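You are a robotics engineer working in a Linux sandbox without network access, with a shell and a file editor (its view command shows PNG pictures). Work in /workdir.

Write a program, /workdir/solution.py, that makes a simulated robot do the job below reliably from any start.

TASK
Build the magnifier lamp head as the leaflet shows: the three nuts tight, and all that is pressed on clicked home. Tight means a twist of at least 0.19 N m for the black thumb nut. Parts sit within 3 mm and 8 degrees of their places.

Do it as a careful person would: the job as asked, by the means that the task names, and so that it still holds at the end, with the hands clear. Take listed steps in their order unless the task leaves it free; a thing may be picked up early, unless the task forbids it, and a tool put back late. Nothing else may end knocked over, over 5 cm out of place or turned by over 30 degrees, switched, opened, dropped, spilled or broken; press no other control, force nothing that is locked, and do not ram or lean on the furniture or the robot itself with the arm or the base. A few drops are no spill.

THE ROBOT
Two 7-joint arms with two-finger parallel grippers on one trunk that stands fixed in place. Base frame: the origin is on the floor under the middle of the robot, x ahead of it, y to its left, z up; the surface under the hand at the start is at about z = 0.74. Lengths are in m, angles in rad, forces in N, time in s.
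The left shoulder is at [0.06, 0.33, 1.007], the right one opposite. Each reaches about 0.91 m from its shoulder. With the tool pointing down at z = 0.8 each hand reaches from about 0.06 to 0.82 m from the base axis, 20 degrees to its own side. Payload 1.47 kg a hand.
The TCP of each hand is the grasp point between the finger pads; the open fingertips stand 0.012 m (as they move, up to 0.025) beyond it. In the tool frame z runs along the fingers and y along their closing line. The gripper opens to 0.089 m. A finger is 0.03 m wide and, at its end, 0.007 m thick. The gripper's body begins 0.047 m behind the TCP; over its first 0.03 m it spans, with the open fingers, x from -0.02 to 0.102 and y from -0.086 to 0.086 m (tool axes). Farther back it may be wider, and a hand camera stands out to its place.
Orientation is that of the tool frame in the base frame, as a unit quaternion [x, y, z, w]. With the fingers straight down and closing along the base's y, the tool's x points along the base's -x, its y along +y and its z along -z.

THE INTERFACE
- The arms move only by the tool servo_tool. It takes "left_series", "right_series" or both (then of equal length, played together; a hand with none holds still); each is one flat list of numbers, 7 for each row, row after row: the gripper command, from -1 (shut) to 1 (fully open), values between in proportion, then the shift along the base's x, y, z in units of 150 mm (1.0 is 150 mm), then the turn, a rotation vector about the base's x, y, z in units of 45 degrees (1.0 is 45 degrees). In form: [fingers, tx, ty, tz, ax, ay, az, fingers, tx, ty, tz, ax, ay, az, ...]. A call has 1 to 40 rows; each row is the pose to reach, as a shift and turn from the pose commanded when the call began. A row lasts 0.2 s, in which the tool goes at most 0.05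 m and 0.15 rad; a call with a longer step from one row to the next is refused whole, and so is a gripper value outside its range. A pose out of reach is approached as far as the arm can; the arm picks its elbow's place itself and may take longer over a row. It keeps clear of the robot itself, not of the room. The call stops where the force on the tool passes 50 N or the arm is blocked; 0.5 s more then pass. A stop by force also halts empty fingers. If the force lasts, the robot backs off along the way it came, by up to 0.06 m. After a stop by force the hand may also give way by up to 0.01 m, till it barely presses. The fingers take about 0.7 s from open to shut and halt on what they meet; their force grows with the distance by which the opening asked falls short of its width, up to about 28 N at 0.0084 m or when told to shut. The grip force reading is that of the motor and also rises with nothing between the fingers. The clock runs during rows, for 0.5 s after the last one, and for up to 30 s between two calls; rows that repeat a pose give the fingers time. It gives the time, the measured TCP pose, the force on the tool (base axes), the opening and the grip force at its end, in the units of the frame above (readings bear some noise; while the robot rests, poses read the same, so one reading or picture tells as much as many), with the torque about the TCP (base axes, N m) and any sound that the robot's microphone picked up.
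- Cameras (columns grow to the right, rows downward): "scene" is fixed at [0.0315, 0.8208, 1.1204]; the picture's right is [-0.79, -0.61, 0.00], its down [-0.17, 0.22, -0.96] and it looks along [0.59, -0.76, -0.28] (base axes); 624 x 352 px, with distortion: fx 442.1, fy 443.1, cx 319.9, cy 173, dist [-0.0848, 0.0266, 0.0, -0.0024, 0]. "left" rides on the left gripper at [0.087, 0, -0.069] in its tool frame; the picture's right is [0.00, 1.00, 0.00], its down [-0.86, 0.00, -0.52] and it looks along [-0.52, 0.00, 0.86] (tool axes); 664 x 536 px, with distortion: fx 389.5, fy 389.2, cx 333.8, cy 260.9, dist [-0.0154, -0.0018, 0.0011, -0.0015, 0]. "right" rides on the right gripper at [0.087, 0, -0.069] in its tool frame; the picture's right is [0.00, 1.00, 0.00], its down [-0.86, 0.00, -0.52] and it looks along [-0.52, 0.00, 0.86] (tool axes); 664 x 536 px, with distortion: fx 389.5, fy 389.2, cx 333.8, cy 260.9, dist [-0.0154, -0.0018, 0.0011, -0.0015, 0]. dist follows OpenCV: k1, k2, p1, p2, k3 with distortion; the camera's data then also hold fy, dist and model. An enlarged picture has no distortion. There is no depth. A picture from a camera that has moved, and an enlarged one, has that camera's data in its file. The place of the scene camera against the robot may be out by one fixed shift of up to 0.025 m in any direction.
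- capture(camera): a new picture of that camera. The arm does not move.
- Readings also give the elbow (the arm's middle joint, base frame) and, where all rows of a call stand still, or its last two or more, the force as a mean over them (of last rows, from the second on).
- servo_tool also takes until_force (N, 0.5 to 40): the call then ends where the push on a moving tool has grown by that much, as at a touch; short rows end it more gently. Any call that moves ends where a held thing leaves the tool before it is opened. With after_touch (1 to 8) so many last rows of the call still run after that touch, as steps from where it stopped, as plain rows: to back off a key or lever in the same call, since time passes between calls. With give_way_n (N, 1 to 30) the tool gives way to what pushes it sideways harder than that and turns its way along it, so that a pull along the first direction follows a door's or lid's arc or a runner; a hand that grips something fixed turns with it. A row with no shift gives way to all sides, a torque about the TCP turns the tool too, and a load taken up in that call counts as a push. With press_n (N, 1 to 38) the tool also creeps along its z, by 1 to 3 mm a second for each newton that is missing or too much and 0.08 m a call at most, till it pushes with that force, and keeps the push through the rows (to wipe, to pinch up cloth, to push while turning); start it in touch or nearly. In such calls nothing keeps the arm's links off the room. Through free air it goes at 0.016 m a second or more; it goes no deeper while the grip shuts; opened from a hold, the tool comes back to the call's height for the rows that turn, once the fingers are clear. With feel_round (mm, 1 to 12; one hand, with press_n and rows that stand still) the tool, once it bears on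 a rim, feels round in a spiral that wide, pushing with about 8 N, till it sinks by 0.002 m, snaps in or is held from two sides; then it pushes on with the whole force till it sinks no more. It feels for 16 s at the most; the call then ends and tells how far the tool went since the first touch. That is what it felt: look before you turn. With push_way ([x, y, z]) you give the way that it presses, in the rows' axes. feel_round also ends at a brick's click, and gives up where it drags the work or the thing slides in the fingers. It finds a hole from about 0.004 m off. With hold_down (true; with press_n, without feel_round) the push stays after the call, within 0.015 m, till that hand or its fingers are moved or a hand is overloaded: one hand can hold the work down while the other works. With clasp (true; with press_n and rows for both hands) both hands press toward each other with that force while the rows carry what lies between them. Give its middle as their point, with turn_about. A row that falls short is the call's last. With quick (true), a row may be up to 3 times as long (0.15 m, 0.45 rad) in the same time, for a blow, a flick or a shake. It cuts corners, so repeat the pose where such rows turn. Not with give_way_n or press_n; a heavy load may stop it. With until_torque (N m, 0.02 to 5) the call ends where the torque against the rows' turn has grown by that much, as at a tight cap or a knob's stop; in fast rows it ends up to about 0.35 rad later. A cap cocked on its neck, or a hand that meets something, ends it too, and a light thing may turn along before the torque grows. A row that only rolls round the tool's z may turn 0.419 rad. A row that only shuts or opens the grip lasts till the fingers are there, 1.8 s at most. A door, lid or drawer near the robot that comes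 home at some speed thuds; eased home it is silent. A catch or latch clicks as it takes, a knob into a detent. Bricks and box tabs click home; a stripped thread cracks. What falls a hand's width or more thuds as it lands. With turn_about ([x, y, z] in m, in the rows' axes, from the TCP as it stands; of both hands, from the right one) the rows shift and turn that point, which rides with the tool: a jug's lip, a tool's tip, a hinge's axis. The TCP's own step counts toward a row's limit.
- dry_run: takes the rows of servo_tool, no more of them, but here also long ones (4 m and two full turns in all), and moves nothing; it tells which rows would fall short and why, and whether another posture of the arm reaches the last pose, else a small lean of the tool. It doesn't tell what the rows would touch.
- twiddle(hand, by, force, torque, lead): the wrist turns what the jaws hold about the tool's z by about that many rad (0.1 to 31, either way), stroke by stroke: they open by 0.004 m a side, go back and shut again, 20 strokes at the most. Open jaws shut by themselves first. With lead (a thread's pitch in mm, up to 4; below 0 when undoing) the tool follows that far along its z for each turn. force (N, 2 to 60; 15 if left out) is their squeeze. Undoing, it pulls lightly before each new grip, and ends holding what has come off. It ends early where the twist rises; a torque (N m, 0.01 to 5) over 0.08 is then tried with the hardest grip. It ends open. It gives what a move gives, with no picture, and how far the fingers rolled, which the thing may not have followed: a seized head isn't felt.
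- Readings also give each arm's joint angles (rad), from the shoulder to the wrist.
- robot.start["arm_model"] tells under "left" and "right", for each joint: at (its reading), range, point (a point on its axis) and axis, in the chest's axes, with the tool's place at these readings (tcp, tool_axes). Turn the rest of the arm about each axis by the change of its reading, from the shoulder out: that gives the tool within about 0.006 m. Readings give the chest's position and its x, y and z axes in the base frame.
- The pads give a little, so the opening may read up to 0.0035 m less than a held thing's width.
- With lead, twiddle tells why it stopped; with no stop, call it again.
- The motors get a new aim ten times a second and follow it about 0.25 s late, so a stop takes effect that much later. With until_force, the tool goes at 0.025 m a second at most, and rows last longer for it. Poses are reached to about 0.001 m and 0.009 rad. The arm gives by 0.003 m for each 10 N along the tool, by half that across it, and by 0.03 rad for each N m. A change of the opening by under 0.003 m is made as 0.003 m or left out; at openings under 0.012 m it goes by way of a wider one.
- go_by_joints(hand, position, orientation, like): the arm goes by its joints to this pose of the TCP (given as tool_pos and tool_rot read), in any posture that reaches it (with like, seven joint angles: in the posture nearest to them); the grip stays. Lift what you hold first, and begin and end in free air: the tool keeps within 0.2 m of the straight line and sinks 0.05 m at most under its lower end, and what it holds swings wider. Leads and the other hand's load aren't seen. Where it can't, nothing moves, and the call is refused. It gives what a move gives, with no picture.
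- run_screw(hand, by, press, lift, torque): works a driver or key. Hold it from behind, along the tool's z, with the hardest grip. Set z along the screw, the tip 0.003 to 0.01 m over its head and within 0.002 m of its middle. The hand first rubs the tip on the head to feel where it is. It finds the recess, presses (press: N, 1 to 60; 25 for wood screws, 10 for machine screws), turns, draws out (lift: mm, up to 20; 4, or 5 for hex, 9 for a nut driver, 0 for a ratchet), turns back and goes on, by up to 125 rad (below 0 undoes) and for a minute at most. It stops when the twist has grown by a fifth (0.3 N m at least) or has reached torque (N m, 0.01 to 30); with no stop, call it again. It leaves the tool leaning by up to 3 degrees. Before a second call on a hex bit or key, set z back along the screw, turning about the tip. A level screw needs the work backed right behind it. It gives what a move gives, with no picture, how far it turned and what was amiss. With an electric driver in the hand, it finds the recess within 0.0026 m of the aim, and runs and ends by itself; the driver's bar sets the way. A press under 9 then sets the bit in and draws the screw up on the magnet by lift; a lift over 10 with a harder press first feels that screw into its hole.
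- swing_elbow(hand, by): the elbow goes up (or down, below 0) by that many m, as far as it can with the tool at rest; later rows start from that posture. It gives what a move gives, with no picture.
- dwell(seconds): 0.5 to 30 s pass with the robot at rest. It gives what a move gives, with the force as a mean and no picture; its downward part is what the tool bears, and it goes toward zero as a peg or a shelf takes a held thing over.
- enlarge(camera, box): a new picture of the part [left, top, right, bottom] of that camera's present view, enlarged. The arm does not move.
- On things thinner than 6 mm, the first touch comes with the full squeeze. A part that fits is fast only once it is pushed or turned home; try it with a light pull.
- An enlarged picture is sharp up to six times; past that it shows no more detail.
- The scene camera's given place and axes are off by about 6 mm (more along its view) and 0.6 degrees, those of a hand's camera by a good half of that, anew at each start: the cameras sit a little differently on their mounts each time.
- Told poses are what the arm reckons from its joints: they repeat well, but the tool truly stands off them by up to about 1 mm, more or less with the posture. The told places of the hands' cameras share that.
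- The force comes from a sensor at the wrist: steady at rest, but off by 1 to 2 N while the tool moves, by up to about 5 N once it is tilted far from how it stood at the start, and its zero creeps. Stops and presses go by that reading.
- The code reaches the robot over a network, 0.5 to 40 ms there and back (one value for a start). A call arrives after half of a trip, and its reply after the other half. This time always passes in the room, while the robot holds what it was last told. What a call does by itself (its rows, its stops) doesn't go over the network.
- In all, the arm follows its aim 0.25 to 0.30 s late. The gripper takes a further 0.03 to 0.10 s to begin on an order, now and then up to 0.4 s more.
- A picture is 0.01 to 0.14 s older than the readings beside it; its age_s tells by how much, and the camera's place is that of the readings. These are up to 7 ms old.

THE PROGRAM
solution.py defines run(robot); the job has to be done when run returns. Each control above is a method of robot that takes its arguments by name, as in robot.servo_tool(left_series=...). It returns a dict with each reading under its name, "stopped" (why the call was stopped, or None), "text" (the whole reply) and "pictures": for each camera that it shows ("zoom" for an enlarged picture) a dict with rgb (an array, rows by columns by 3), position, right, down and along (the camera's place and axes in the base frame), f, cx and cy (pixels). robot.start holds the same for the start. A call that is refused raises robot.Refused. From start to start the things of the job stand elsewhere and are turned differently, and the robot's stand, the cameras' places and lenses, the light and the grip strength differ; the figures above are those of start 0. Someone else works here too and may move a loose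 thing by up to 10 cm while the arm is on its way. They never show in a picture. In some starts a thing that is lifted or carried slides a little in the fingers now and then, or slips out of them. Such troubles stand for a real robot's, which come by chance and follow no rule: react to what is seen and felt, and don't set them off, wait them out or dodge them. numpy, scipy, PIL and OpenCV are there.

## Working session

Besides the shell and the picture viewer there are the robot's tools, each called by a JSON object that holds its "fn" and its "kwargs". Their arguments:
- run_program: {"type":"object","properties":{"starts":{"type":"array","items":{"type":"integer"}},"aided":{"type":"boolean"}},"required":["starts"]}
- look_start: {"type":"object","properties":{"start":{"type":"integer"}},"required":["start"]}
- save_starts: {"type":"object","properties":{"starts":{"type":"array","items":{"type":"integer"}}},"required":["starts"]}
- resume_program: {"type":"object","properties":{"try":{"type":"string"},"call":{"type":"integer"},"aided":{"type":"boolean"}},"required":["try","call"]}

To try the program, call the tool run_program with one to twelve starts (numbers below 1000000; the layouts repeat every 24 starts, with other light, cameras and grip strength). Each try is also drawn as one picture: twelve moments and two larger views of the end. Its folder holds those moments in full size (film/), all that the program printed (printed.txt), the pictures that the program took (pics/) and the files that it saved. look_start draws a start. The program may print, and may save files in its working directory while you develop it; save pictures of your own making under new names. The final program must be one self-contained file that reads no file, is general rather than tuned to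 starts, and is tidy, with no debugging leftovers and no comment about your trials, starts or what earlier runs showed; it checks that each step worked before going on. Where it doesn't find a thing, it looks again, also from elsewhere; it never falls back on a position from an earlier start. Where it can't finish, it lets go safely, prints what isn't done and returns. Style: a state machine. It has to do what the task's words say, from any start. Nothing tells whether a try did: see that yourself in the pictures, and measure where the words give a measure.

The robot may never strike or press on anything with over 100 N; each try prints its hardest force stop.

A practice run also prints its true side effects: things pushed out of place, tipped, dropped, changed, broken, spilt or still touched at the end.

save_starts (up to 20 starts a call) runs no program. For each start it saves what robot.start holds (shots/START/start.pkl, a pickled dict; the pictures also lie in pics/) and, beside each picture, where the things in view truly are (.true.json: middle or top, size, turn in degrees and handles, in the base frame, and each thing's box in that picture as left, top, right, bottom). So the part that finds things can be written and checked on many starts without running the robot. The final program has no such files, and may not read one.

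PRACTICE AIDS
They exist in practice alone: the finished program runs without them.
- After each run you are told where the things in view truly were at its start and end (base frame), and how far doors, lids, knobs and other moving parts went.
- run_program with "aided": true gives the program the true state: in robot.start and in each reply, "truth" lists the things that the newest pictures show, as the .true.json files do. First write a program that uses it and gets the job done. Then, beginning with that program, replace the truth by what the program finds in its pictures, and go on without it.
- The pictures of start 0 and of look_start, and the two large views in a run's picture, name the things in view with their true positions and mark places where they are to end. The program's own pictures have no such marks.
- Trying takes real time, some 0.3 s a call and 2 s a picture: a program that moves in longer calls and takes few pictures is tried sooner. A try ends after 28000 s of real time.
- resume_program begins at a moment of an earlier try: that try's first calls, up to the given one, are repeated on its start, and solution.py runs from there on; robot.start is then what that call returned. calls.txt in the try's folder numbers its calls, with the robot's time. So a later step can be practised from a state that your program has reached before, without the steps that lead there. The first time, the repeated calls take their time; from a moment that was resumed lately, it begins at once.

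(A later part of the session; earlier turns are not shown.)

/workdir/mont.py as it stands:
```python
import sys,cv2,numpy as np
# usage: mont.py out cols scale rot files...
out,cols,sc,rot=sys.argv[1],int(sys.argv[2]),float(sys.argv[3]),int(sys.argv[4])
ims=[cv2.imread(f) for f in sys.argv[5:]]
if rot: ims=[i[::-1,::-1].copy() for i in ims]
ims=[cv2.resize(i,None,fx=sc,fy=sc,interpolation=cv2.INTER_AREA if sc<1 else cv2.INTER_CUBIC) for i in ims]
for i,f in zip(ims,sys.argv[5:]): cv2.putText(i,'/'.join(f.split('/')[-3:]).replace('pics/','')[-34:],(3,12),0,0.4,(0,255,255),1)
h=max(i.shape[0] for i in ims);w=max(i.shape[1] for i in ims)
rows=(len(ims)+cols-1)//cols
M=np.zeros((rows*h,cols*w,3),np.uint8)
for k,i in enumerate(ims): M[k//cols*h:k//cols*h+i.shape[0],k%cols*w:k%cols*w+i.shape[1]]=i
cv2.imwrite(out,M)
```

View /tmp/ends.png

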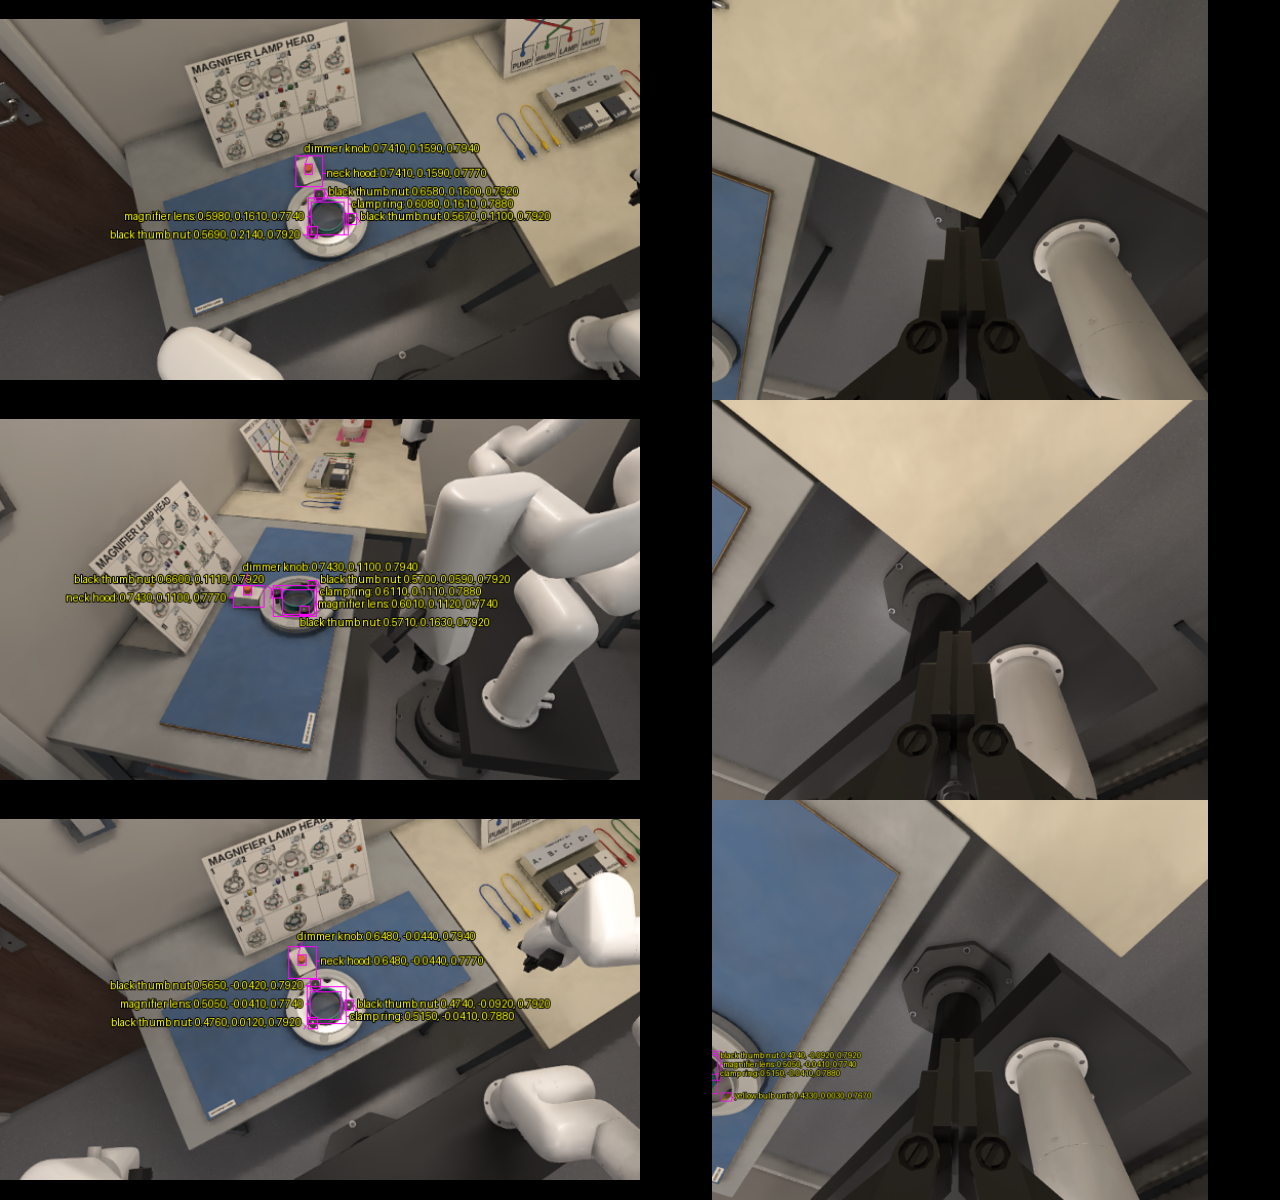

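{"fn": "run_program", "kwargs": {"starts": [77,78,79,80,81,82,83,84,85,87,88,89], "aided": false}}

```text
start 77: the program ran to its end; ended at 2951 s after 2294 calls; force stops 0; side effects: none; picture: runs/051_start77/film.png
truly, at the start (base frame, m): cushion ring middle [0.779, -0.214, 0.754], turned 13.0 degrees; magnifier lens middle [0.574, -0.128, 0.757], turned -2.0 degrees; clamp ring middle [0.721, -0.026, 0.756], turned -84.0 degrees; black thumb nut middle [0.514, 0.015, 0.757], turned -42.0 degrees; black thumb nut middle [0.531, -0.043, 0.757], turned -90.0 degrees; black thumb nut middle [0.497, -0.144, 0.757], turned -119.0 degrees; yellow bulb unit middle [0.562, 0.286, 0.759], turned 75.0 degrees; yellow bulb unit middle [0.561, 0.476, 0.759], turned 129.0 degrees; yellow bulb unit middle [0.617, 0.573, 0.749], turned -126.0 degrees; purple bulb unit middle [0.537, 0.427, 0.759], turned -73.0 degrees; purple bulb unit middle [0.487, 0.573, 0.749], turned 75.0 degrees; purple bulb unit middle [0.51, 0.473, 0.759], turned -156.0 degrees; lamp driver middle [0.622, 0.002, 0.76], turned -168.0 degrees; red plug-in fuse middle [0.686, -0.137, 0.755], turned -82.0 degrees; neck hood middle [0.769, 0.237, 0.768], turned -90.0 degrees; dimmer knob middle [0.769, 0.079, 0.758], turned -90.0 degrees
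truly, at the end (base frame, m): cushion ring middle [0.602, 0.158, 0.762], turned 43.0 degrees; magnifier lens middle [0.603, 0.159, 0.774], turned 30.0 degrees; clamp ring middle [0.613, 0.158, 0.788], turned -91.0 degrees; black thumb nut middle [0.663, 0.158, 0.792], turned -63.0 degrees; black thumb nut middle [0.573, 0.106, 0.792], turned -100.0 degrees; black thumb nut middle [0.573, 0.21, 0.792], turned -95.0 degrees; yellow bulb unit middle [0.53, 0.2, 0.767], turned 29.0 degrees; yellow bulb unit middle [0.676, 0.2, 0.767], turned 97.0 degrees; yellow bulb unit middle [0.603, 0.074, 0.767], turned -130.0 degrees; purple bulb unit middle [0.603, 0.242, 0.767], turned -89.0 degrees; purple bulb unit middle [0.53, 0.117, 0.767], turned 25.0 degrees; purple bulb unit middle [0.676, 0.116, 0.767], turned 170.0 degrees; lamp driver middle [0.734, 0.158, 0.769], turned -90.0 degrees; red plug-in fuse middle [0.766, 0.158, 0.768], turned 90.0 degrees; neck hood middle [0.746, 0.158, 0.777], turned -90.0 degrees; dimmer knob middle [0.746, 0.158, 0.794], turned -75.0 degrees
INSPECT: the thumb nut is not where it was
ALIGN: the diffuser ring has moved in the fingers
The lamp head is built.

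start 78: the program ran to its end; ended at 2778 s after 2169 calls; force stops 0; side effects: none; picture: runs/051_start78/film.png
truly, at the start (base frame, m): cushion ring middle [0.746, -0.323, 0.754], turned -90.0 degrees; magnifier lens middle [0.621, -0.323, 0.757], turned -90.0 degrees; clamp ring middle [0.741, -0.183, 0.756], turned -90.0 degrees; black thumb nut middle [0.475, -0.174, 0.749], turned 50.0 degrees; black thumb nut middle [0.603, -0.193, 0.757], turned -157.0 degrees; black thumb nut middle [0.541, -0.355, 0.757], turned 42.0 degrees; yellow bulb unit middle [0.539, 0.147, 0.759], turned -90.0 degrees; yellow bulb unit middle [0.467, 0.398, 0.749], turned 169.0 degrees; yellow bulb unit middle [0.498, 0.25, 0.759], turned -108.0 degrees; purple bulb unit middle [0.473, -0.125, 0.749], turned 92.0 degrees; purple bulb unit middle [0.466, 0.353, 0.749], turned -88.0 degrees; purple bulb unit middle [0.558, 0.398, 0.759], turned 131.0 degrees; lamp driver middle [0.469, 0.104, 0.75], turned 2.0 degrees; red plug-in fuse middle [0.569, -0.251, 0.755], turned 119.0 degrees; neck hood middle [0.769, 0.087, 0.768], turned -90.0 degrees; dimmer knob middle [0.769, -0.071, 0.758], turned -90.0 degrees
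truly, at the end (base frame, m): cushion ring middle [0.604, 0.009, 0.762], turned -58.0 degrees; magnifier lens middle [0.604, 0.009, 0.774], turned -60.0 degrees; clamp ring middle [0.615, 0.009, 0.788], turned -90.0 degrees; black thumb nut middle [0.574, 0.061, 0.792], turned 142.0 degrees; black thumb nut middle [0.574, -0.043, 0.792], turned -169.0 degrees; black thumb nut middle [0.664, 0.009, 0.792], turned 32.0 degrees; yellow bulb unit middle [0.531, 0.051, 0.767], turned -94.0 degrees; yellow bulb unit middle [0.604, -0.075, 0.767], turned 107.0 degrees; yellow bulb unit middle [0.677, 0.051, 0.767], turned -115.0 degrees; purple bulb unit middle [0.604, 0.093, 0.767], turned -106.0 degrees; purple bulb unit middle [0.677, -0.033, 0.767], turned -7.0 degrees; purple bulb unit middle [0.531, -0.033, 0.767], turned 87.0 degrees; lamp driver middle [0.735, 0.009, 0.769], turned 90.0 degrees; red plug-in fuse middle [0.767, 0.009, 0.768], turned 90.0 degrees; neck hood middle [0.747, 0.009, 0.777], turned -90.0 degrees; dimmer knob middle [0.747, 0.009, 0.794], turned -78.0 degrees
The lamp head is built.

start 79: the program ran to its end; ended at 2740 s after 2202 calls; force stops 0; side effects: none; picture: runs/051_start79/film.png
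truly, at the start (base frame, m): cushion ring middle [0.746, -0.223, 0.754], turned -90.0 degrees; magnifier lens middle [0.621, -0.223, 0.757], turned -90.0 degrees; clamp ring middle [0.676, -0.082, 0.756], turned 105.0 degrees; black thumb nut middle [0.576, -0.033, 0.757], turned 179.0 degrees; black thumb nut middle [0.489, -0.085, 0.757], turned 165.0 degrees; black thumb nut middle [0.531, -0.202, 0.757], turned 19.0 degrees; yellow bulb unit middle [0.648, 0.239, 0.759], turned 52.0 degrees; yellow bulb unit middle [0.459, 0.08, 0.749], turned 85.0 degrees; yellow bulb unit middle [0.506, 0.41, 0.759], turned -29.0 degrees; purple bulb unit middle [0.56, 0.337, 0.759], turned 26.0 degrees; purple bulb unit middle [0.557, 0.525, 0.749], turned 17.0 degrees; purple bulb unit middle [0.465, 0.305, 0.749], turned 100.0 degrees; lamp driver middle [0.774, -0.305, 0.757], turned 118.0 degrees; red plug-in fuse middle [0.572, -0.15, 0.755], turned 106.0 degrees; neck hood middle [0.769, 0.187, 0.768], turned -90.0 degrees; dimmer knob middle [0.798, -0.033, 0.758], turned 179.0 degrees
truly, at the end (base frame, m): cushion ring middle [0.601, 0.109, 0.762], turned -60.0 degrees; magnifier lens middle [0.601, 0.11, 0.774], turned -57.0 degrees; clamp ring middle [0.596, 0.1, 0.788], turned 149.0 degrees; black thumb nut middle [0.57, 0.058, 0.792], turned 159.0 degrees; black thumb nut middle [0.661, 0.108, 0.792], turned 152.0 degrees; black thumb nut middle [0.572, 0.162, 0.792], turned 33.0 degrees; yellow bulb unit middle [0.6, 0.025, 0.767], turned 29.0 degrees; yellow bulb unit middle [0.675, 0.15, 0.767], turned -3.0 degrees; yellow bulb unit middle [0.529, 0.152, 0.767], turned -55.0 degrees; purple bulb unit middle [0.528, 0.068, 0.767], turned 1.0 degrees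; purple bulb unit middle [0.673, 0.066, 0.767], turned 60.0 degrees; purple bulb unit middle [0.603, 0.193, 0.767], turned -61.0 degrees; red plug-in fuse middle [0.764, 0.106, 0.768], turned 89.0 degrees; neck hood middle [0.744, 0.106, 0.777], turned -91.0 degrees; dimmer knob middle [0.744, 0.106, 0.794], turned -168.0 degrees; diffuser ring middle [0.601, 0.109, 0.782], turned -121.0 degrees
The lamp head is built.

start 80: the program ran to its end; ended at 1013 s after 774 calls; force stops 0; side effects: lamp clamp is still touched; picture: runs/051_start80/film.png
truly, at the start (base frame, m): cushion ring middle [0.746, -0.273, 0.754], turned -90.0 degrees; magnifier lens middle [0.497, -0.283, 0.757], turned -24.0 degrees; clamp ring middle [0.741, -0.133, 0.756], turned -90.0 degrees; black thumb nut middle [0.473, 0.02, 0.747], turned 141.0 degrees; black thumb nut middle [0.626, -0.322, 0.757], turned -40.0 degrees; black thumb nut middle [0.644, -0.157, 0.757], turned 68.0 degrees; yellow bulb unit middle [0.539, 0.197, 0.759], turned -90.0 degrees; yellow bulb unit middle [0.539, 0.362, 0.759], turned 54.0 degrees; yellow bulb unit middle [0.468, 0.326, 0.749], turned 91.0 degrees; purple bulb unit middle [0.476, 0.283, 0.749], turned -104.0 degrees; purple bulb unit middle [0.628, 0.477, 0.749], turned 125.0 degrees; purple bulb unit middle [0.499, 0.377, 0.759], turned -47.0 degrees; lamp driver middle [0.566, -0.136, 0.76], turned -33.0 degrees; red plug-in fuse middle [0.641, -0.235, 0.755], turned -127.0 degrees; neck hood middle [0.769, 0.137, 0.768], turned -90.0 degrees; dimmer knob middle [0.769, -0.021, 0.758], turned -90.0 degrees
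truly, at the end (base frame, m): cushion ring middle [0.606, 0.058, 0.762], turned -62.0 degrees; magnifier lens middle [0.602, 0.054, 0.776], turned 7.0 degrees; clamp ring middle [0.357, 0.468, 0.984], turned -44.0 degrees; black thumb nut middle [0.473, 0.02, 0.747], turned 141.0 degrees; black thumb nut middle [0.603, 0.204, 0.757], turned 71.0 degrees; black thumb nut middle [0.644, -0.157, 0.757], turned 68.0 degrees; yellow bulb unit middle [0.539, 0.197, 0.759], turned -90.0 degrees; yellow bulb unit middle [0.539, 0.362, 0.759], turned 54.0 degrees; yellow bulb unit middle [0.468, 0.326, 0.749], turned 91.0 degrees; purple bulb unit middle [0.476, 0.283, 0.749], turned -104.0 degrees; purple bulb unit middle [0.628, 0.477, 0.749], turned 125.0 degrees; purple bulb unit middle [0.499, 0.377, 0.759], turned -47.0 degrees; lamp driver middle [0.566, -0.136, 0.76], turned -33.0 degrees; red plug-in fuse middle [0.641, -0.235, 0.755], turned -127.0 degrees; neck hood middle [0.769, 0.137, 0.768], turned -90.0 degrees; dimmer knob middle [0.769, -0.021, 0.758], turned -90.0 degrees
SET_DOWN: there is no place to set the clamp ring down
RECOVER: there is no place to set the clamp ring down
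RECOVER: there is no place to set the clamp ring down
RECOVER: there is no place to set the clamp ring down
RECOVER: there is no place to set the clamp ring down
RECOVER: there is no place to set the clamp ring down
RECOVER: there is no place to set the clamp ring down
RECOVER: there is no place to set the clamp ring down
RECOVER: there is no place to set the clamp ring down
RECOVER: there is no place to set the clamp ring down
RECOVER: there is no place to set the clamp ring down
GIVE_UP: there is no place to set the clamp ring down
Not done: clamp ring not fitted, thumb nut not fitted, thumb nut not fitted, thumb nut not fitted, yellow bulb unit not fitted, yellow bulb unit not fitted, yellow bulb unit not fitted, purple bulb unit not fitted, purple bulb unit not fitted, purple bulb unit not fitted, fuse not fitted, lamp driver not fitted, neck hood not fitted, dimmer knob not fitted, diffuser ring not fitted, thumb nut not tight, thumb nut not tight, thumb nut not tight

start 81: the program ran to its end; ended at 3102 s after 2434 calls; force stops 0; side effects: none; picture: runs/051_start81/film.png
truly, at the start (base frame, m): cushion ring middle [0.783, -0.354, 0.754], turned 174.0 degrees; magnifier lens middle [0.671, -0.323, 0.757], turned -90.0 degrees; clamp ring middle [0.81, -0.181, 0.756], turned 93.0 degrees; black thumb nut middle [0.641, -0.403, 0.749], turned -18.0 degrees; black thumb nut middle [0.551, -0.155, 0.757], turned 20.0 degrees; black thumb nut middle [0.589, -0.307, 0.757], turned 87.0 degrees; yellow bulb unit middle [0.653, 0.138, 0.759], turned -89.0 degrees; yellow bulb unit middle [0.514, 0.302, 0.749], turned -92.0 degrees; yellow bulb unit middle [0.575, 0.217, 0.759], turned 7.0 degrees; purple bulb unit middle [0.552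, 0.337, 0.759], turned 15.0 degrees; purple bulb unit middle [0.52, 0.041, 0.749], turned -61.0 degrees; purple bulb unit middle [0.538, 0.419, 0.749], turned 59.0 degrees; lamp driver middle [0.696, -0.15, 0.76], turned -85.0 degrees; red plug-in fuse middle [0.719, -0.207, 0.755], turned 122.0 degrees; neck hood middle [0.819, 0.087, 0.768], turned -90.0 degrees; dimmer knob middle [0.819, -0.071, 0.758], turned -90.0 degrees
truly, at the end (base frame, m): magnifier lens middle [0.619, -0.009, 0.774], turned -63.0 degrees; clamp ring middle [0.614, -0.018, 0.788], turned 152.0 degrees; black thumb nut middle [0.59, -0.062, 0.792], turned 3.0 degrees; black thumb nut middle [0.679, -0.007, 0.792], turned -13.0 degrees; black thumb nut middle [0.587, 0.042, 0.792], turned 107.0 degrees; yellow bulb unit middle [0.621, -0.093, 0.767], turned -102.0 degrees; yellow bulb unit middle [0.69, 0.036, 0.767], turned 42.0 degrees; yellow bulb unit middle [0.545, 0.031, 0.767], turned -7.0 degrees; purple bulb unit middle [0.616, 0.075, 0.767], turned -10.0 degrees; purple bulb unit middle [0.547, -0.053, 0.767], turned -68.0 degrees; purple bulb unit middle [0.693, -0.048, 0.767], turned 8.0 degrees; lamp driver middle [0.75, -0.004, 0.769], turned -88.0 degrees; neck hood middle [0.762, -0.004, 0.777], turned -89.0 degrees; dimmer knob middle [0.762, -0.004, 0.794], turned -82.0 degrees; diffuser ring middle [0.619, -0.009, 0.782], turned -122.0 degrees; blue plug middle [0.63, -0.589, 0.746], turned 90.0 degrees
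ALIGN: the cushion ring has moved in the fingers
ALIGN: the neck hood has moved in the fingers
The lamp head is built.

start 82: the program ran to its end; ended at 2894 s after 2285 calls; force stops 0; side effects: none; picture: runs/051_start82/film.png
truly, at the start (base frame, m): cushion ring middle [0.76, -0.275, 0.754], turned 3.0 degrees; magnifier lens middle [0.563, -0.289, 0.757], turned 10.0 degrees; clamp ring middle [0.741, -0.133, 0.756], turned -90.0 degrees; black thumb nut middle [0.632, -0.097, 0.757], turned 135.0 degrees; black thumb nut middle [0.476, -0.078, 0.749], turned -2.0 degrees; black thumb nut middle [0.644, -0.245, 0.757], turned 64.0 degrees; yellow bulb unit middle [0.539, 0.197, 0.759], turned -90.0 degrees; yellow bulb unit middle [0.499, 0.311, 0.759], turned 55.0 degrees; yellow bulb unit middle [0.668, 0.467, 0.749], turned 1.0 degrees; purple bulb unit middle [0.511, 0.247, 0.759], turned 145.0 degrees; purple bulb unit middle [0.502, 0.404, 0.759], turned -90.0 degrees; purple bulb unit middle [0.499, 0.21, 0.759], turned 13.0 degrees; lamp driver middle [0.46, -0.136, 0.753], turned 111.0 degrees; red plug-in fuse middle [0.626, -0.15, 0.755], turned 171.0 degrees; neck hood middle [0.769, 0.137, 0.768], turned -90.0 degrees; dimmer knob middle [0.769, -0.021, 0.758], turned -90.0 degrees
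truly, at the end (base frame, m): cushion ring middle [0.602, 0.059, 0.762], turned 31.0 degrees; magnifier lens middle [0.603, 0.06, 0.774], turned 39.0 degrees; clamp ring middle [0.614, 0.06, 0.788], turned -90.0 degrees; black thumb nut middle [0.573, 0.008, 0.792], turned 119.0 degrees; black thumb nut middle [0.573, 0.112, 0.792], turned 55.0 degrees; black thumb nut middle [0.663, 0.06, 0.792], turned 48.0 degrees; yellow bulb unit middle [0.603, -0.024, 0.767], turned -152.0 degrees; yellow bulb unit middle [0.53, 0.102, 0.767], turned 36.0 degrees; yellow bulb unit middle [0.676, 0.102, 0.767], turned -122.0 degrees; purple bulb unit middle [0.603, 0.144, 0.767], turned 143.0 degrees; purple bulb unit middle [0.53, 0.018, 0.767], turned -136.0 degrees; purple bulb unit middle [0.676, 0.018, 0.767], turned -26.0 degrees; lamp driver middle [0.734, 0.059, 0.769], turned -91.0 degrees; red plug-in fuse middle [0.766, 0.059, 0.768], turned 90.0 degrees; neck hood middle [0.746, 0.059, 0.777], turned -90.0 degrees; dimmer knob middle [0.746, 0.059, 0.794], turned -85.0 degrees
ALIGN: the diffuser ring has moved in the fingers
The lamp head is built.

start 83: the program ran to its end; ended at 2747 s after 2157 calls; force stops 0; side effects: none; picture: runs/051_start83/film.png
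truly, at the start (base frame, m): cushion ring middle [0.545, -0.349, 0.754], turned 144.0 degrees; magnifier lens middle [0.73, -0.312, 0.757], turned -9.0 degrees; clamp ring middle [0.791, -0.183, 0.756], turned -90.0 degrees; black thumb nut middle [0.597, 0.197, 0.757], turned 28.0 degrees; black thumb nut middle [0.522, 0.052, 0.747], turned 52.0 degrees; black thumb nut middle [0.563, -0.254, 0.757], turned 82.0 degrees; yellow bulb unit middle [0.681, 0.159, 0.759], turned 114.0 degrees; yellow bulb unit middle [0.576, 0.417, 0.749], turned 94.0 degrees; yellow bulb unit middle [0.542, 0.302, 0.759], turned 154.0 degrees; purple bulb unit middle [0.517, 0.42, 0.749], turned -84.0 degrees; purple bulb unit middle [0.518, 0.135, 0.749], turned 115.0 degrees; purple bulb unit middle [0.664, 0.209, 0.759], turned 129.0 degrees; lamp driver middle [0.519, -0.147, 0.755], turned -56.0 degrees; red plug-in fuse middle [0.686, -0.237, 0.755], turned -142.0 degrees; neck hood middle [0.819, 0.087, 0.768], turned -90.0 degrees; dimmer knob middle [0.701, -0.182, 0.758], turned -5.0 degrees
truly, at the end (base frame, m): magnifier lens middle [0.625, -0.019, 0.774], turned 16.0 degrees; clamp ring middle [0.636, -0.018, 0.788], turned -90.0 degrees; black thumb nut middle [0.595, -0.07, 0.792], turned -12.0 degrees; black thumb nut middle [0.685, -0.018, 0.792], turned 17.0 degrees; black thumb nut middle [0.595, 0.034, 0.792], turned 88.0 degrees; yellow bulb unit middle [0.552, 0.024, 0.767], turned 95.0 degrees; yellow bulb unit middle [0.625, -0.102, 0.767], turned 57.0 degrees; yellow bulb unit middle [0.698, 0.024, 0.767], turned 132.0 degrees; purple bulb unit middle [0.625, 0.066, 0.767], turned -123.0 degrees; purple bulb unit middle [0.552, -0.06, 0.767], turned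 -10.0 degrees; purple bulb unit middle [0.698, -0.06, 0.767], turned 107.0 degrees; lamp driver middle [0.756, -0.018, 0.769], turned -90.0 degrees; red plug-in fuse middle [0.788, -0.018, 0.768], turned 90.0 degrees; neck hood middle [0.768, -0.018, 0.777], turned -90.0 degrees; dimmer knob middle [0.768, -0.018, 0.794], turned 10.0 degrees; diffuser ring middle [0.625, -0.018, 0.782], turned -114.0 degrees
The lamp head is built.

start 84: the program ran to its end; ended at 3079 s after 2358 calls; force stops 0; side effects: none; picture: runs/051_start84/film.png
truly, at the start (base frame, m): cushion ring middle [0.646, -0.373, 0.754], turned -90.0 degrees; magnifier lens middle [0.525, -0.404, 0.757], turned 6.0 degrees; clamp ring middle [0.641, -0.233, 0.756], turned -90.0 degrees; black thumb nut middle [0.37, -0.193, 0.752], turned -102.0 degrees; black thumb nut middle [0.632, -0.459, 0.747], turned -79.0 degrees; black thumb nut middle [0.439, -0.34, 0.757], turned 3.0 degrees; yellow bulb unit middle [0.439, 0.097, 0.759], turned -90.0 degrees; yellow bulb unit middle [0.455, 0.271, 0.759], turned -136.0 degrees; yellow bulb unit middle [0.431, 0.366, 0.749], turned -147.0 degrees; purple bulb unit middle [0.379, 0.363, 0.749], turned -123.0 degrees; purple bulb unit middle [0.4, 0.317, 0.759], turned -33.0 degrees; purple bulb unit middle [0.367, 0.223, 0.749], turned 82.0 degrees; lamp driver middle [0.374, -0.263, 0.757], turned 134.0 degrees; red plug-in fuse middle [0.449, -0.384, 0.755], turned 20.0 degrees; neck hood middle [0.669, 0.037, 0.768], turned -90.0 degrees; dimmer knob middle [0.669, -0.121, 0.758], turned -90.0 degrees
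truly, at the end (base frame, m): magnifier lens middle [0.502, -0.041, 0.774], turned 47.0 degrees; clamp ring middle [0.512, -0.041, 0.788], turned -92.0 degrees; black thumb nut middle [0.469, -0.092, 0.792], turned -1.0 degrees; black thumb nut middle [0.562, -0.044, 0.792], turned -94.0 degrees; black thumb nut middle [0.474, 0.012, 0.792], turned 28.0 degrees; yellow bulb unit middle [0.576, -0.002, 0.767], turned -84.0 degrees; yellow bulb unit middle [0.431, 0.004, 0.767], turned -165.0 degrees; yellow bulb unit middle [0.498, -0.125, 0.767], turned 160.0 degrees; purple bulb unit middle [0.505, 0.043, 0.767], turned -12.0 degrees; purple bulb unit middle [0.573, -0.086, 0.767], turned -84.0 degrees; neck hood middle [0.644, -0.047, 0.777], turned -93.0 degrees; dimmer knob middle [0.644, -0.047, 0.794], turned -83.0 degrees; diffuser ring middle [0.502, -0.041, 0.782], turned -121.0 degrees
ALIGN: the thumb nut has moved in the fingers
The lamp head is built.

start 85: the program ran to its end; ended at 2752 s after 2227 calls; force stops 0; side effects: none; picture: runs/051_start85/film.png
truly, at the start (base frame, m): cushion ring middle [0.745, -0.403, 0.754], turned 23.0 degrees; magnifier lens middle [0.621, -0.373, 0.757], turned -90.0 degrees; clamp ring middle [0.741, -0.233, 0.756], turned -90.0 degrees; black thumb nut middle [0.535, -0.434, 0.757], turned 100.0 degrees; black thumb nut middle [0.575, -0.2, 0.757], turned 51.0 degrees; black thumb nut middle [0.649, -0.248, 0.757], turned 159.0 degrees; yellow bulb unit middle [0.652, 0.118, 0.759], turned 6.0 degrees; yellow bulb unit middle [0.52, 0.373, 0.749], turned -83.0 degrees; yellow bulb unit middle [0.492, 0.093, 0.759], turned 161.0 degrees; purple bulb unit middle [0.505,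 0.287, 0.759], turned 144.0 degrees; purple bulb unit middle [0.494, 0.241, 0.759], turned 92.0 degrees; purple bulb unit middle [0.714, 0.133, 0.759], turned -70.0 degrees; lamp driver middle [0.468, -0.322, 0.755], turned 165.0 degrees; red plug-in fuse middle [0.519, -0.277, 0.755], turned -28.0 degrees; neck hood middle [0.769, 0.037, 0.768], turned -90.0 degrees; dimmer knob middle [0.638, -0.199, 0.758], turned 162.0 degrees
truly, at the end (base frame, m): magnifier lens middle [0.603, -0.041, 0.774], turned -63.0 degrees; clamp ring middle [0.613, -0.041, 0.788], turned -92.0 degrees; black thumb nut middle [0.574, 0.012, 0.792], turned 123.0 degrees; black thumb nut middle [0.663, -0.043, 0.792], turned 20.0 degrees; black thumb nut middle [0.571, -0.092, 0.792], turned 153.0 degrees; yellow bulb unit middle [0.531, 0.003, 0.767], turned -3.0 degrees; yellow bulb unit middle [0.6, -0.125, 0.767], turned -95.0 degrees; yellow bulb unit middle [0.676, -0.001, 0.767], turned 162.0 degrees; purple bulb unit middle [0.529, -0.081, 0.767], turned 118.0 degrees; purple bulb unit middle [0.605, 0.043, 0.767], turned 72.0 degrees; purple bulb unit middle [0.674, -0.085, 0.767], turned -105.0 degrees; neck hood middle [0.746, -0.045, 0.777], turned -92.0 degrees; dimmer knob middle [0.746, -0.045, 0.794], turned 174.0 degrees; diffuser ring middle [0.603, -0.041, 0.782], turned -109.0 degrees; blue plug middle [0.58, -0.639, 0.746], turned 90.0 degrees; blue plug middle [0.58, -0.681, 0.746], turned 90.0 degrees
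INSPECT: the purple bulb unit is not where it was
ALIGN: the neck hood has moved in the fingers
The lamp head is built.

start 87: the program ran to its end; ended at 2860 s after 2321 calls; force stops 0; side effects: none; picture: runs/051_start87/film.png
truly, at the start (base frame, m): cushion ring middle [0.646, -0.373, 0.754], turned -90.0 degrees; magnifier lens middle [0.491, -0.411, 0.757], turned 93.0 degrees; clamp ring middle [0.625, -0.244, 0.756], turned 89.0 degrees; black thumb nut middle [0.375, -0.05, 0.749], turned 86.0 degrees; black thumb nut middle [0.431, -0.243, 0.757], turned -90.0 degrees; black thumb nut middle [0.566, -0.381, 0.757], turned 3.0 degrees; yellow bulb unit middle [0.539, 0.127, 0.759], turned 33.0 degrees; yellow bulb unit middle [0.368, 0.059, 0.749], turned 168.0 degrees; yellow bulb unit middle [0.574, 0.141, 0.759], turned -89.0 degrees; purple bulb unit middle [0.398, 0.249, 0.759], turned 12.0 degrees; purple bulb unit middle [0.377, 0.187, 0.749], turned -75.0 degrees; purple bulb unit middle [0.399, 0.137, 0.759], turned -50.0 degrees; lamp driver middle [0.459, -0.194, 0.76], turned -135.0 degrees; red plug-in fuse middle [0.404, -0.304, 0.755], turned -145.0 degrees; neck hood middle [0.669, 0.037, 0.768], turned -90.0 degrees; dimmer knob middle [0.669, -0.121, 0.758], turned -90.0 degrees
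truly, at the end (base frame, m): magnifier lens middle [0.501, -0.044, 0.774], turned 126.0 degrees; clamp ring middle [0.495, -0.053, 0.788], turned 149.0 degrees; black thumb nut middle [0.471, 0.009, 0.792], turned 124.0 degrees; black thumb nut middle [0.469, -0.095, 0.792], turned -92.0 degrees; black thumb nut middle [0.56, -0.045, 0.792], turned -9.0 degrees; yellow bulb unit middle [0.428, 0.0, 0.767], turned 28.0 degrees; yellow bulb unit middle [0.498, -0.128, 0.767], turned 96.0 degrees; yellow bulb unit middle [0.574, -0.004, 0.767], turned -98.0 degrees; purple bulb unit middle [0.502, 0.04, 0.767], turned -5.0 degrees; purple bulb unit middle [0.426, -0.084, 0.767], turned -109.0 degrees; purple bulb unit middle [0.572, -0.088, 0.767], turned -65.0 degrees; neck hood middle [0.643, -0.047, 0.777], turned -91.0 degrees; dimmer knob middle [0.643, -0.047, 0.794], turned -81.0 degrees; diffuser ring middle [0.5, -0.044, 0.782], turned 153.0 degrees; blue plug middle [0.48, -0.639, 0.746], turned 90.0 degrees; blue plug middle [0.48, -0.681, 0.746], turned 90.0 degrees
ALIGN: the thumb nut has moved in the fingers
The lamp head is built.

start 88: the program ran to its end; ended at 2739 s after 2211 calls; force stops 0; side effects: none; picture: runs/051_start88/film.png
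truly, at the start (base frame, m): cushion ring middle [0.546, -0.373, 0.754], turned -90.0 degrees; magnifier lens middle [0.421, -0.373, 0.757], turned -90.0 degrees; clamp ring middle [0.531, -0.241, 0.756], turned -102.0 degrees; black thumb nut middle [0.276, -0.262, 0.749], turned -65.0 degrees; black thumb nut middle [0.376, -0.198, 0.757], turned 75.0 degrees; black thumb nut middle [0.342, -0.273, 0.757], turned -61.0 degrees; yellow bulb unit middle [0.356, 0.091, 0.759], turned 142.0 degrees; yellow bulb unit middle [0.27, 0.323, 0.749], turned 94.0 degrees; yellow bulb unit middle [0.331, 0.217, 0.759], turned 91.0 degrees; purple bulb unit middle [0.277, 0.101, 0.749], turned -13.0 degrees; purple bulb unit middle [0.27, 0.299, 0.749], turned -89.0 degrees; purple bulb unit middle [0.364, 0.263, 0.759], turned 160.0 degrees; lamp driver middle [0.269, -0.105, 0.755], turned -7.0 degrees; red plug-in fuse middle [0.312, -0.359, 0.755], turned -161.0 degrees; neck hood middle [0.569, 0.037, 0.768], turned -90.0 degrees; dimmer knob middle [0.631, -0.312, 0.748], turned -47.0 degrees
truly, at the end (base frame, m): magnifier lens middle [0.403, -0.039, 0.774], turned -47.0 degrees; clamp ring middle [0.413, -0.039, 0.788], turned -92.0 degrees; black thumb nut middle [0.463, -0.042, 0.792], turned 1.0 degrees; black thumb nut middle [0.371, -0.09, 0.792], turned 59.0 degrees; black thumb nut middle [0.375, 0.014, 0.792], turned -53.0 degrees; yellow bulb unit middle [0.399, -0.123, 0.767], turned 133.0 degrees; yellow bulb unit middle [0.332, 0.006, 0.767], turned 51.0 degrees; yellow bulb unit middle [0.477, 0.0, 0.767], turned 82.0 degrees; purple bulb unit middle [0.406, 0.045, 0.767], turned -2.0 degrees; purple bulb unit middle [0.474, -0.084, 0.767],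 turned 123.0 degrees; neck hood middle [0.546, -0.045, 0.777], turned -92.0 degrees; dimmer knob middle [0.546, -0.045, 0.794], turned -16.0 degrees; diffuser ring middle [0.403, -0.039, 0.782], turned -122.0 degrees
SET_DOWN: it found no way there; nothing moved
The lamp head is built.

start 89: the program ran to its end; ended at 2576 s after 2056 calls; force stops 0; side effects: none; picture: runs/051_start89/film.png
truly, at the start (base frame, m): cushion ring middle [0.646, -0.373, 0.754], turned -90.0 degrees; magnifier lens middle [0.457, -0.384, 0.757], turned 1.0 degrees; clamp ring middle [0.665, -0.229, 0.756], turned -169.0 degrees; black thumb nut middle [0.729, -0.361, 0.747], turned -86.0 degrees; black thumb nut middle [0.395, -0.233, 0.757], turned 178.0 degrees; black thumb nut middle [0.468, -0.305, 0.757], turned 125.0 degrees; yellow bulb unit middle [0.549, 0.086, 0.759], turned -53.0 degrees; yellow bulb unit middle [0.416, 0.289, 0.759], turned -82.0 degrees; yellow bulb unit middle [0.497, 0.35, 0.759], turned 19.0 degrees; purple bulb unit middle [0.434, 0.175, 0.759], turned -79.0 degrees; purple bulb unit middle [0.402, 0.25, 0.759], turned 144.0 degrees; purple bulb unit middle [0.414, 0.094, 0.759], turned 71.0 degrees; lamp driver middle [0.662, -0.458, 0.755], turned 173.0 degrees; red plug-in fuse middle [0.542, -0.319, 0.755], turned -106.0 degrees; neck hood middle [0.669, 0.037, 0.768], turned -90.0 degrees; dimmer knob middle [0.669, -0.121, 0.758], turned -90.0 degrees
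truly, at the end (base frame, m): magnifier lens middle [0.503, -0.041, 0.774], turned 45.0 degrees; clamp ring middle [0.513, -0.041, 0.788], turned -92.0 degrees; black thumb nut middle [0.474, 0.012, 0.792], turned -64.0 degrees; black thumb nut middle [0.563, -0.043, 0.792], turned 148.0 degrees; black thumb nut middle [0.471, -0.092, 0.792], turned 134.0 degrees; yellow bulb unit middle [0.5, -0.125, 0.767], turned -71.0 degrees; yellow bulb unit middle [0.577, -0.001, 0.767], turned -112.0 degrees; yellow bulb unit middle [0.431, 0.003, 0.767], turned -32.0 degrees; purple bulb unit middle [0.505, 0.043, 0.767], turned -84.0 degrees; purple bulb unit middle [0.574, -0.085, 0.767], turned 121.0 degrees; purple bulb unit middle [0.429, -0.081, 0.767], turned 50.0 degrees; neck hood middle [0.646, -0.045, 0.777], turned -92.0 degrees; dimmer knob middle [0.646, -0.045, 0.794], turned -73.0 degrees; diffuser ring middle [0.503, -0.041, 0.782], turned -122.0 degrees; blue plug middle [0.48, -0.639, 0.746], turned 90.0 degrees; blue plug middle [0.48, -0.681, 0.746], turned 90.0 degrees
The lamp head is built.
```

```bash
cd /workdir; cat /tmp/idx.py /tmp/mont.py; cat dev/replay.py; python3 /tmp/idx.py 051_start80 0 1100 | tail -75
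```

```text
import sys,glob
run,t0,t1=sys.argv[1],float(sys.argv[2]),float(sys.argv[3])
calls=[l.split() for l in open(f'runs/{run}/calls.txt')]
en=[(int(c[0]),float(c[1])) for c in calls if c[3]=='enlarge']
pics=sorted(int(f.split('/')[-1].split('_')[0]) for f in glob.glob(f'runs/{run}/pics/*_zoom.png'))
gaps=[(calls[i][0],calls[i][1]) for i in range(1,len(calls)) if float(calls[i][1])-float(calls[i-1][1])>9 and calls[i-1][3]=='enlarge']
print(run,len(en),len(pics),'gaps',gaps)
print(' '.join(f'{p}(c{c}@{t:.0f})' for (c,t),p in zip(en,pics) if t0<t<t1))
import sys,cv2,numpy as np
run,cols,scale=sys.argv[1],int(sys.argv[2]),float(sys.argv[3]); ims=[]
for n in sys.argv[4:]:
    im=cv2.imread(f'runs/{run}/pics/{int(n):03d}_zoom.png')
    im=cv2.resize(im,(int(664*scale),int(536*scale))); cv2.putText(im,n,(5,22),0,0.7,(0,255,255),2); ims.append(im)
while len(ims)%cols: ims.append(ims[0]*0)
cv2.imwrite('/tmp/m.png',np.vstack([np.hstack(ims[i:i+cols]) for i in range(0,len(ims),cols)]))
import json
exec(open('/workdir/dev/data.py').read())
def pic(run,n,name='zoom'):
    d=json.load(open(f'/workdir/runs/{run}/pics/{n:03d}_{name}.json')); d['rgb']=cv2.imread(f'/workdir/runs/{run}/pics/{n:03d}_{name}.png')[...,::-1].copy(); return d
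MOUNT=Pose((0.087,0,-0.069),Rotation.from_matrix(np.transpose([[0,1,0],[-0.857,0,-0.515],[-0.515,0,0.857]])).as_matrix())
def view(run,n,cam,gap=0.0888):
    p=pic(run,n); tool=camera_pose(p)@cam.mount.inverse(); v=View(p,cam,tool,gap); v.n=n; return v
def zooms(run): return sorted(int(f.split('/')[-1].split('_')[0]) for f in glob.glob(f'/workdir/runs/{run}/pics/*_zoom.png'))
def cams(run):
    f=f'/tmp/cams_{run}.pkl'
    if os.path.exists(f): return [(Camera(MOUNT,Pose(*c),b),Pose(*h)) for c,b,h in pickle.load(open(f,'rb'))]
    z=zooms(run); v=view(run,z[0],Camera(MOUNT))
    G=Chart((0.21,-0.45),(0.91,0.45)).search([v],HOUSING,MAT_Z)
    k,h=next((k,r.pose) for k in (1,2,3) for g in G for r in [find_housing([view(run,z[k],Camera(MOUNT))],g,loose=True)] if r); h=level((*h.p[:2],MAT_Z),h.yaw); out=[]
    print('housing',k,h.p*1e3)
    for ns in (z[k+1:k+8],z[k+8:k+15]):
        cam=Camera(MOUNT); vs=[view(run,n,cam) for n in ns]
        cam.correction,h=calibrate(vs,h,[])
        mat=np.concatenate([v.rgb[v.painted(MAT_BLUE)>0] for v in vs]); g=MAT_RGB/np.median(mat,axis=0); cam.balance=g/g.mean()
        out.append((cam,h))
    pickle.dump([((c.correction.p,c.correction.R),c.balance,(h.p,h.R)) for c,h in out],open(f,'wb')); return out
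051_start80 90 90 gaps [('95', '129.3'), ('170', '222.0'), ('181', '244.3')]
6(c5@7) 9(c8@11) 19(c16@23) 23(c19@26) 28(c23@30) 31(c26@33) 35(c29@36) 40(c34@41) 44(c37@43) 57(c47@63) 61(c51@66) 65(c54@69) 68(c57@72) 73(c61@76) 76(c64@78) 80(c67@81) 84(c70@85) 87(c73@88) 92(c77@95) 95(c80@98) 100(c84@104) 104(c87@106) 109(c91@113) 112(c94@117) 118(c99@135) 122(c102@137) 125(c105@140) 133(c112@151) 144(c122@164) 149(c126@168) 150(c127@168) 166(c141@184) 169(c144@186) 172(c147@189) 178(c152@194) 181(c155@197) 184(c158@199) 189(c163@204) 193(c166@206) 196(c169@209) 202(c174@226) 205(c177@229) 208(c180@232) 215(c186@250) 230(c200@265) 234(c204@270) 235(c205@270) 250(c219@284) 253(c222@286) 257(c225@289) 262(c230@299) 265(c233@302) 269(c236@304) 275(c242@311) 286(c252@323) 290(c256@326) 291(c257@326) 303(c268@339) 306(c271@342) 309(c274@344) 313(c278@349) 316(c281@352) 319(c284@354) 327(c291@363) 352(c315@392) 355(c318@395) 359(c321@397) 367(c329@410) 370(c332@412) 373(c335@415) 380(c341@423) 396(c357@440) 401(c361@444) 402(c362@444) 411(c371@453) 414(c374@456) 470(c427@531) 533(c487@615) 588(c540@691) 591(c543@694) 594(c546@696) 599(c551@705) 602(c554@708) 605(c557@711) 610(c561@720) 613(c564@722) 805(c750@987) 808(c753@990) 811(c756@992) 816(c761@997)
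```

View /workdir/runs/051_start80/film.png

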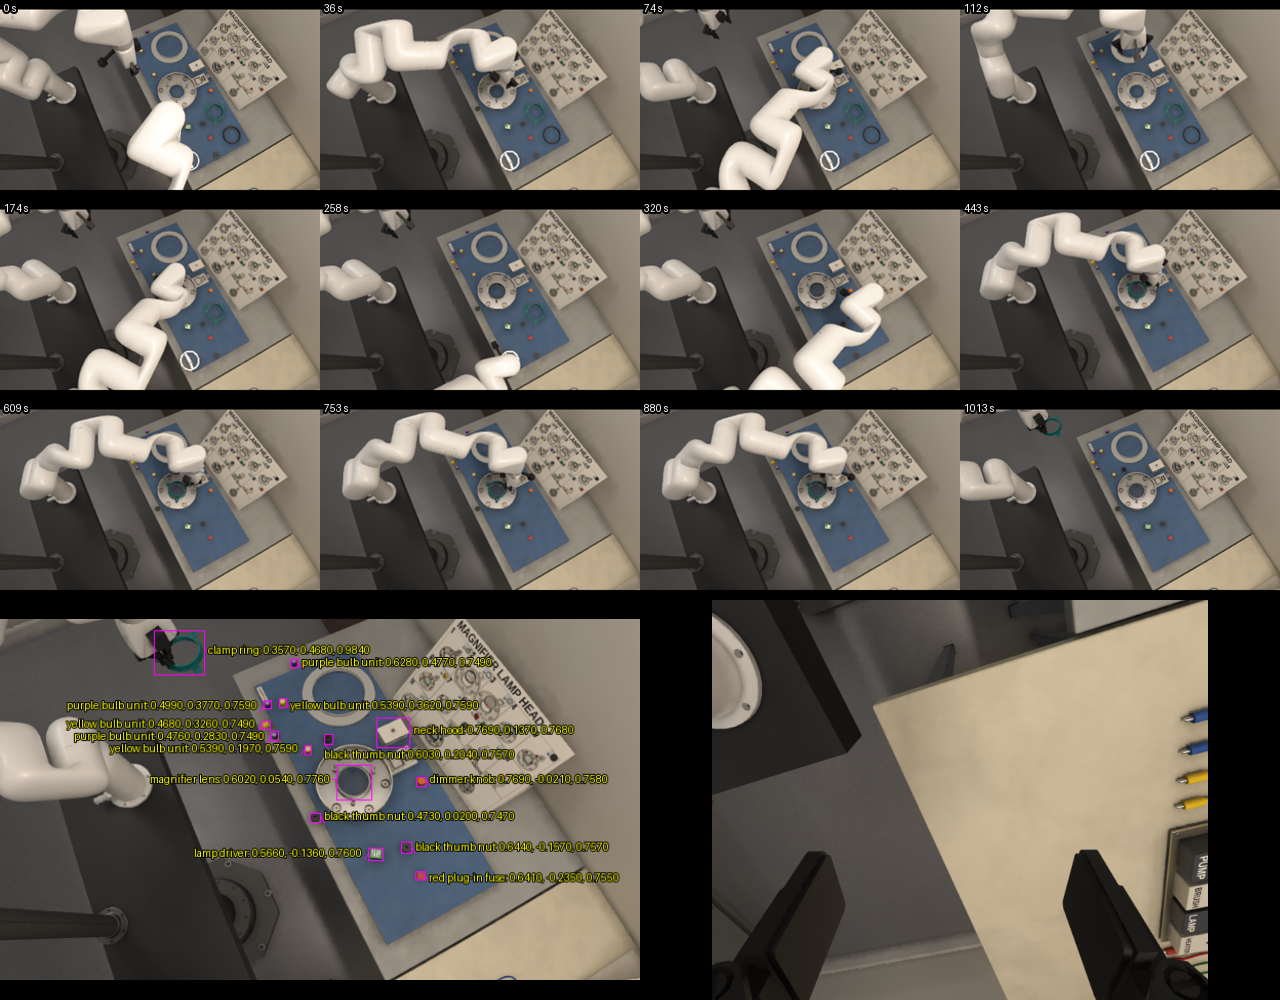

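```bash
cd /workdir; python3 /tmp/mont.py 051_start80 3 0.6 396 402 411 414 470 591; sed -n 360,372p runs/051_start80/calls.txt; cat > dev/bays.py <<'E'
# bays.py RUNPREFIX : for each try, the last picture that shows the fuse beside the driver
import sys,glob,cv2,numpy as np
ims=[]
for d in sorted(glob.glob(f'/workdir/runs/{sys.argv[1]}_*')):
    fs=sorted(glob.glob(d+'/pics/*_zoom.png'),key=lambda f:int(f.split('/')[-1].split('_')[0]))[::-1][:90]
    for f in fs:
        im=cv2.imread(f); h,s,v=cv2.split(cv2.cvtColor(cv2.GaussianBlur(im,(0,0),1),cv2.COLOR_BGR2HSV))
        def big(m):
            n,_,st,c=cv2.connectedComponentsWithStats(cv2.morphologyEx(m.astype(np.uint8),cv2.MORPH_OPEN,np.ones((3,3))))
            if n<2: return 0,None
            i=1+st[1:,4].argmax(); return st[i,4],c[i]
        ar,cr=big(((h<5)|(h>172))&(s>120)&(v>25)); ag,cg=big((h>48)&(h<72)&(s>70)&(v>20))
        if ar>250 and ag>600 and np.linalg.norm(cr-cg)<1.6*np.sqrt(ag):
            c=(cr+cg)/2; r=int(2.0*np.sqrt(ag)); crop=cv2.resize(cv2.getRectSubPix(im,(2*r,2*r),tuple(map(float,c))),(300,300),interpolation=cv2.INTER_CUBIC)
            crop=cv2.convertScaleAbs(crop,alpha=1.3); cv2.putText(crop,d.split('_start')[1]+' #'+f.split('/')[-1].split('_')[0],(4,18),0,0.55,(0,255,255),2); ims.append(crop); break
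    else: print('none',d)
while len(ims)%4: ims.append(ims[0]*0)
cv2.imwrite('/tmp/bays.png',np.vstack([np.hstack(ims[i:i+4]) for i in range(0,len(ims),4)]))
E
python3 dev/bays.py 051
```

```text
360 443.8 s dwell
361 443.9 s enlarge
362 443.9 s enlarge
363 445.1 s servo_tool
364 446.1 s dwell
365 448.0 s servo_tool
366 449.0 s dwell
367 449.9 s servo_tool
368 451.1 s servo_tool
369 452.0 s servo_tool
370 453.0 s dwell
371 453.0 s enlarge
372 454.6 s servo_tool
none /workdir/runs/051_start80
```

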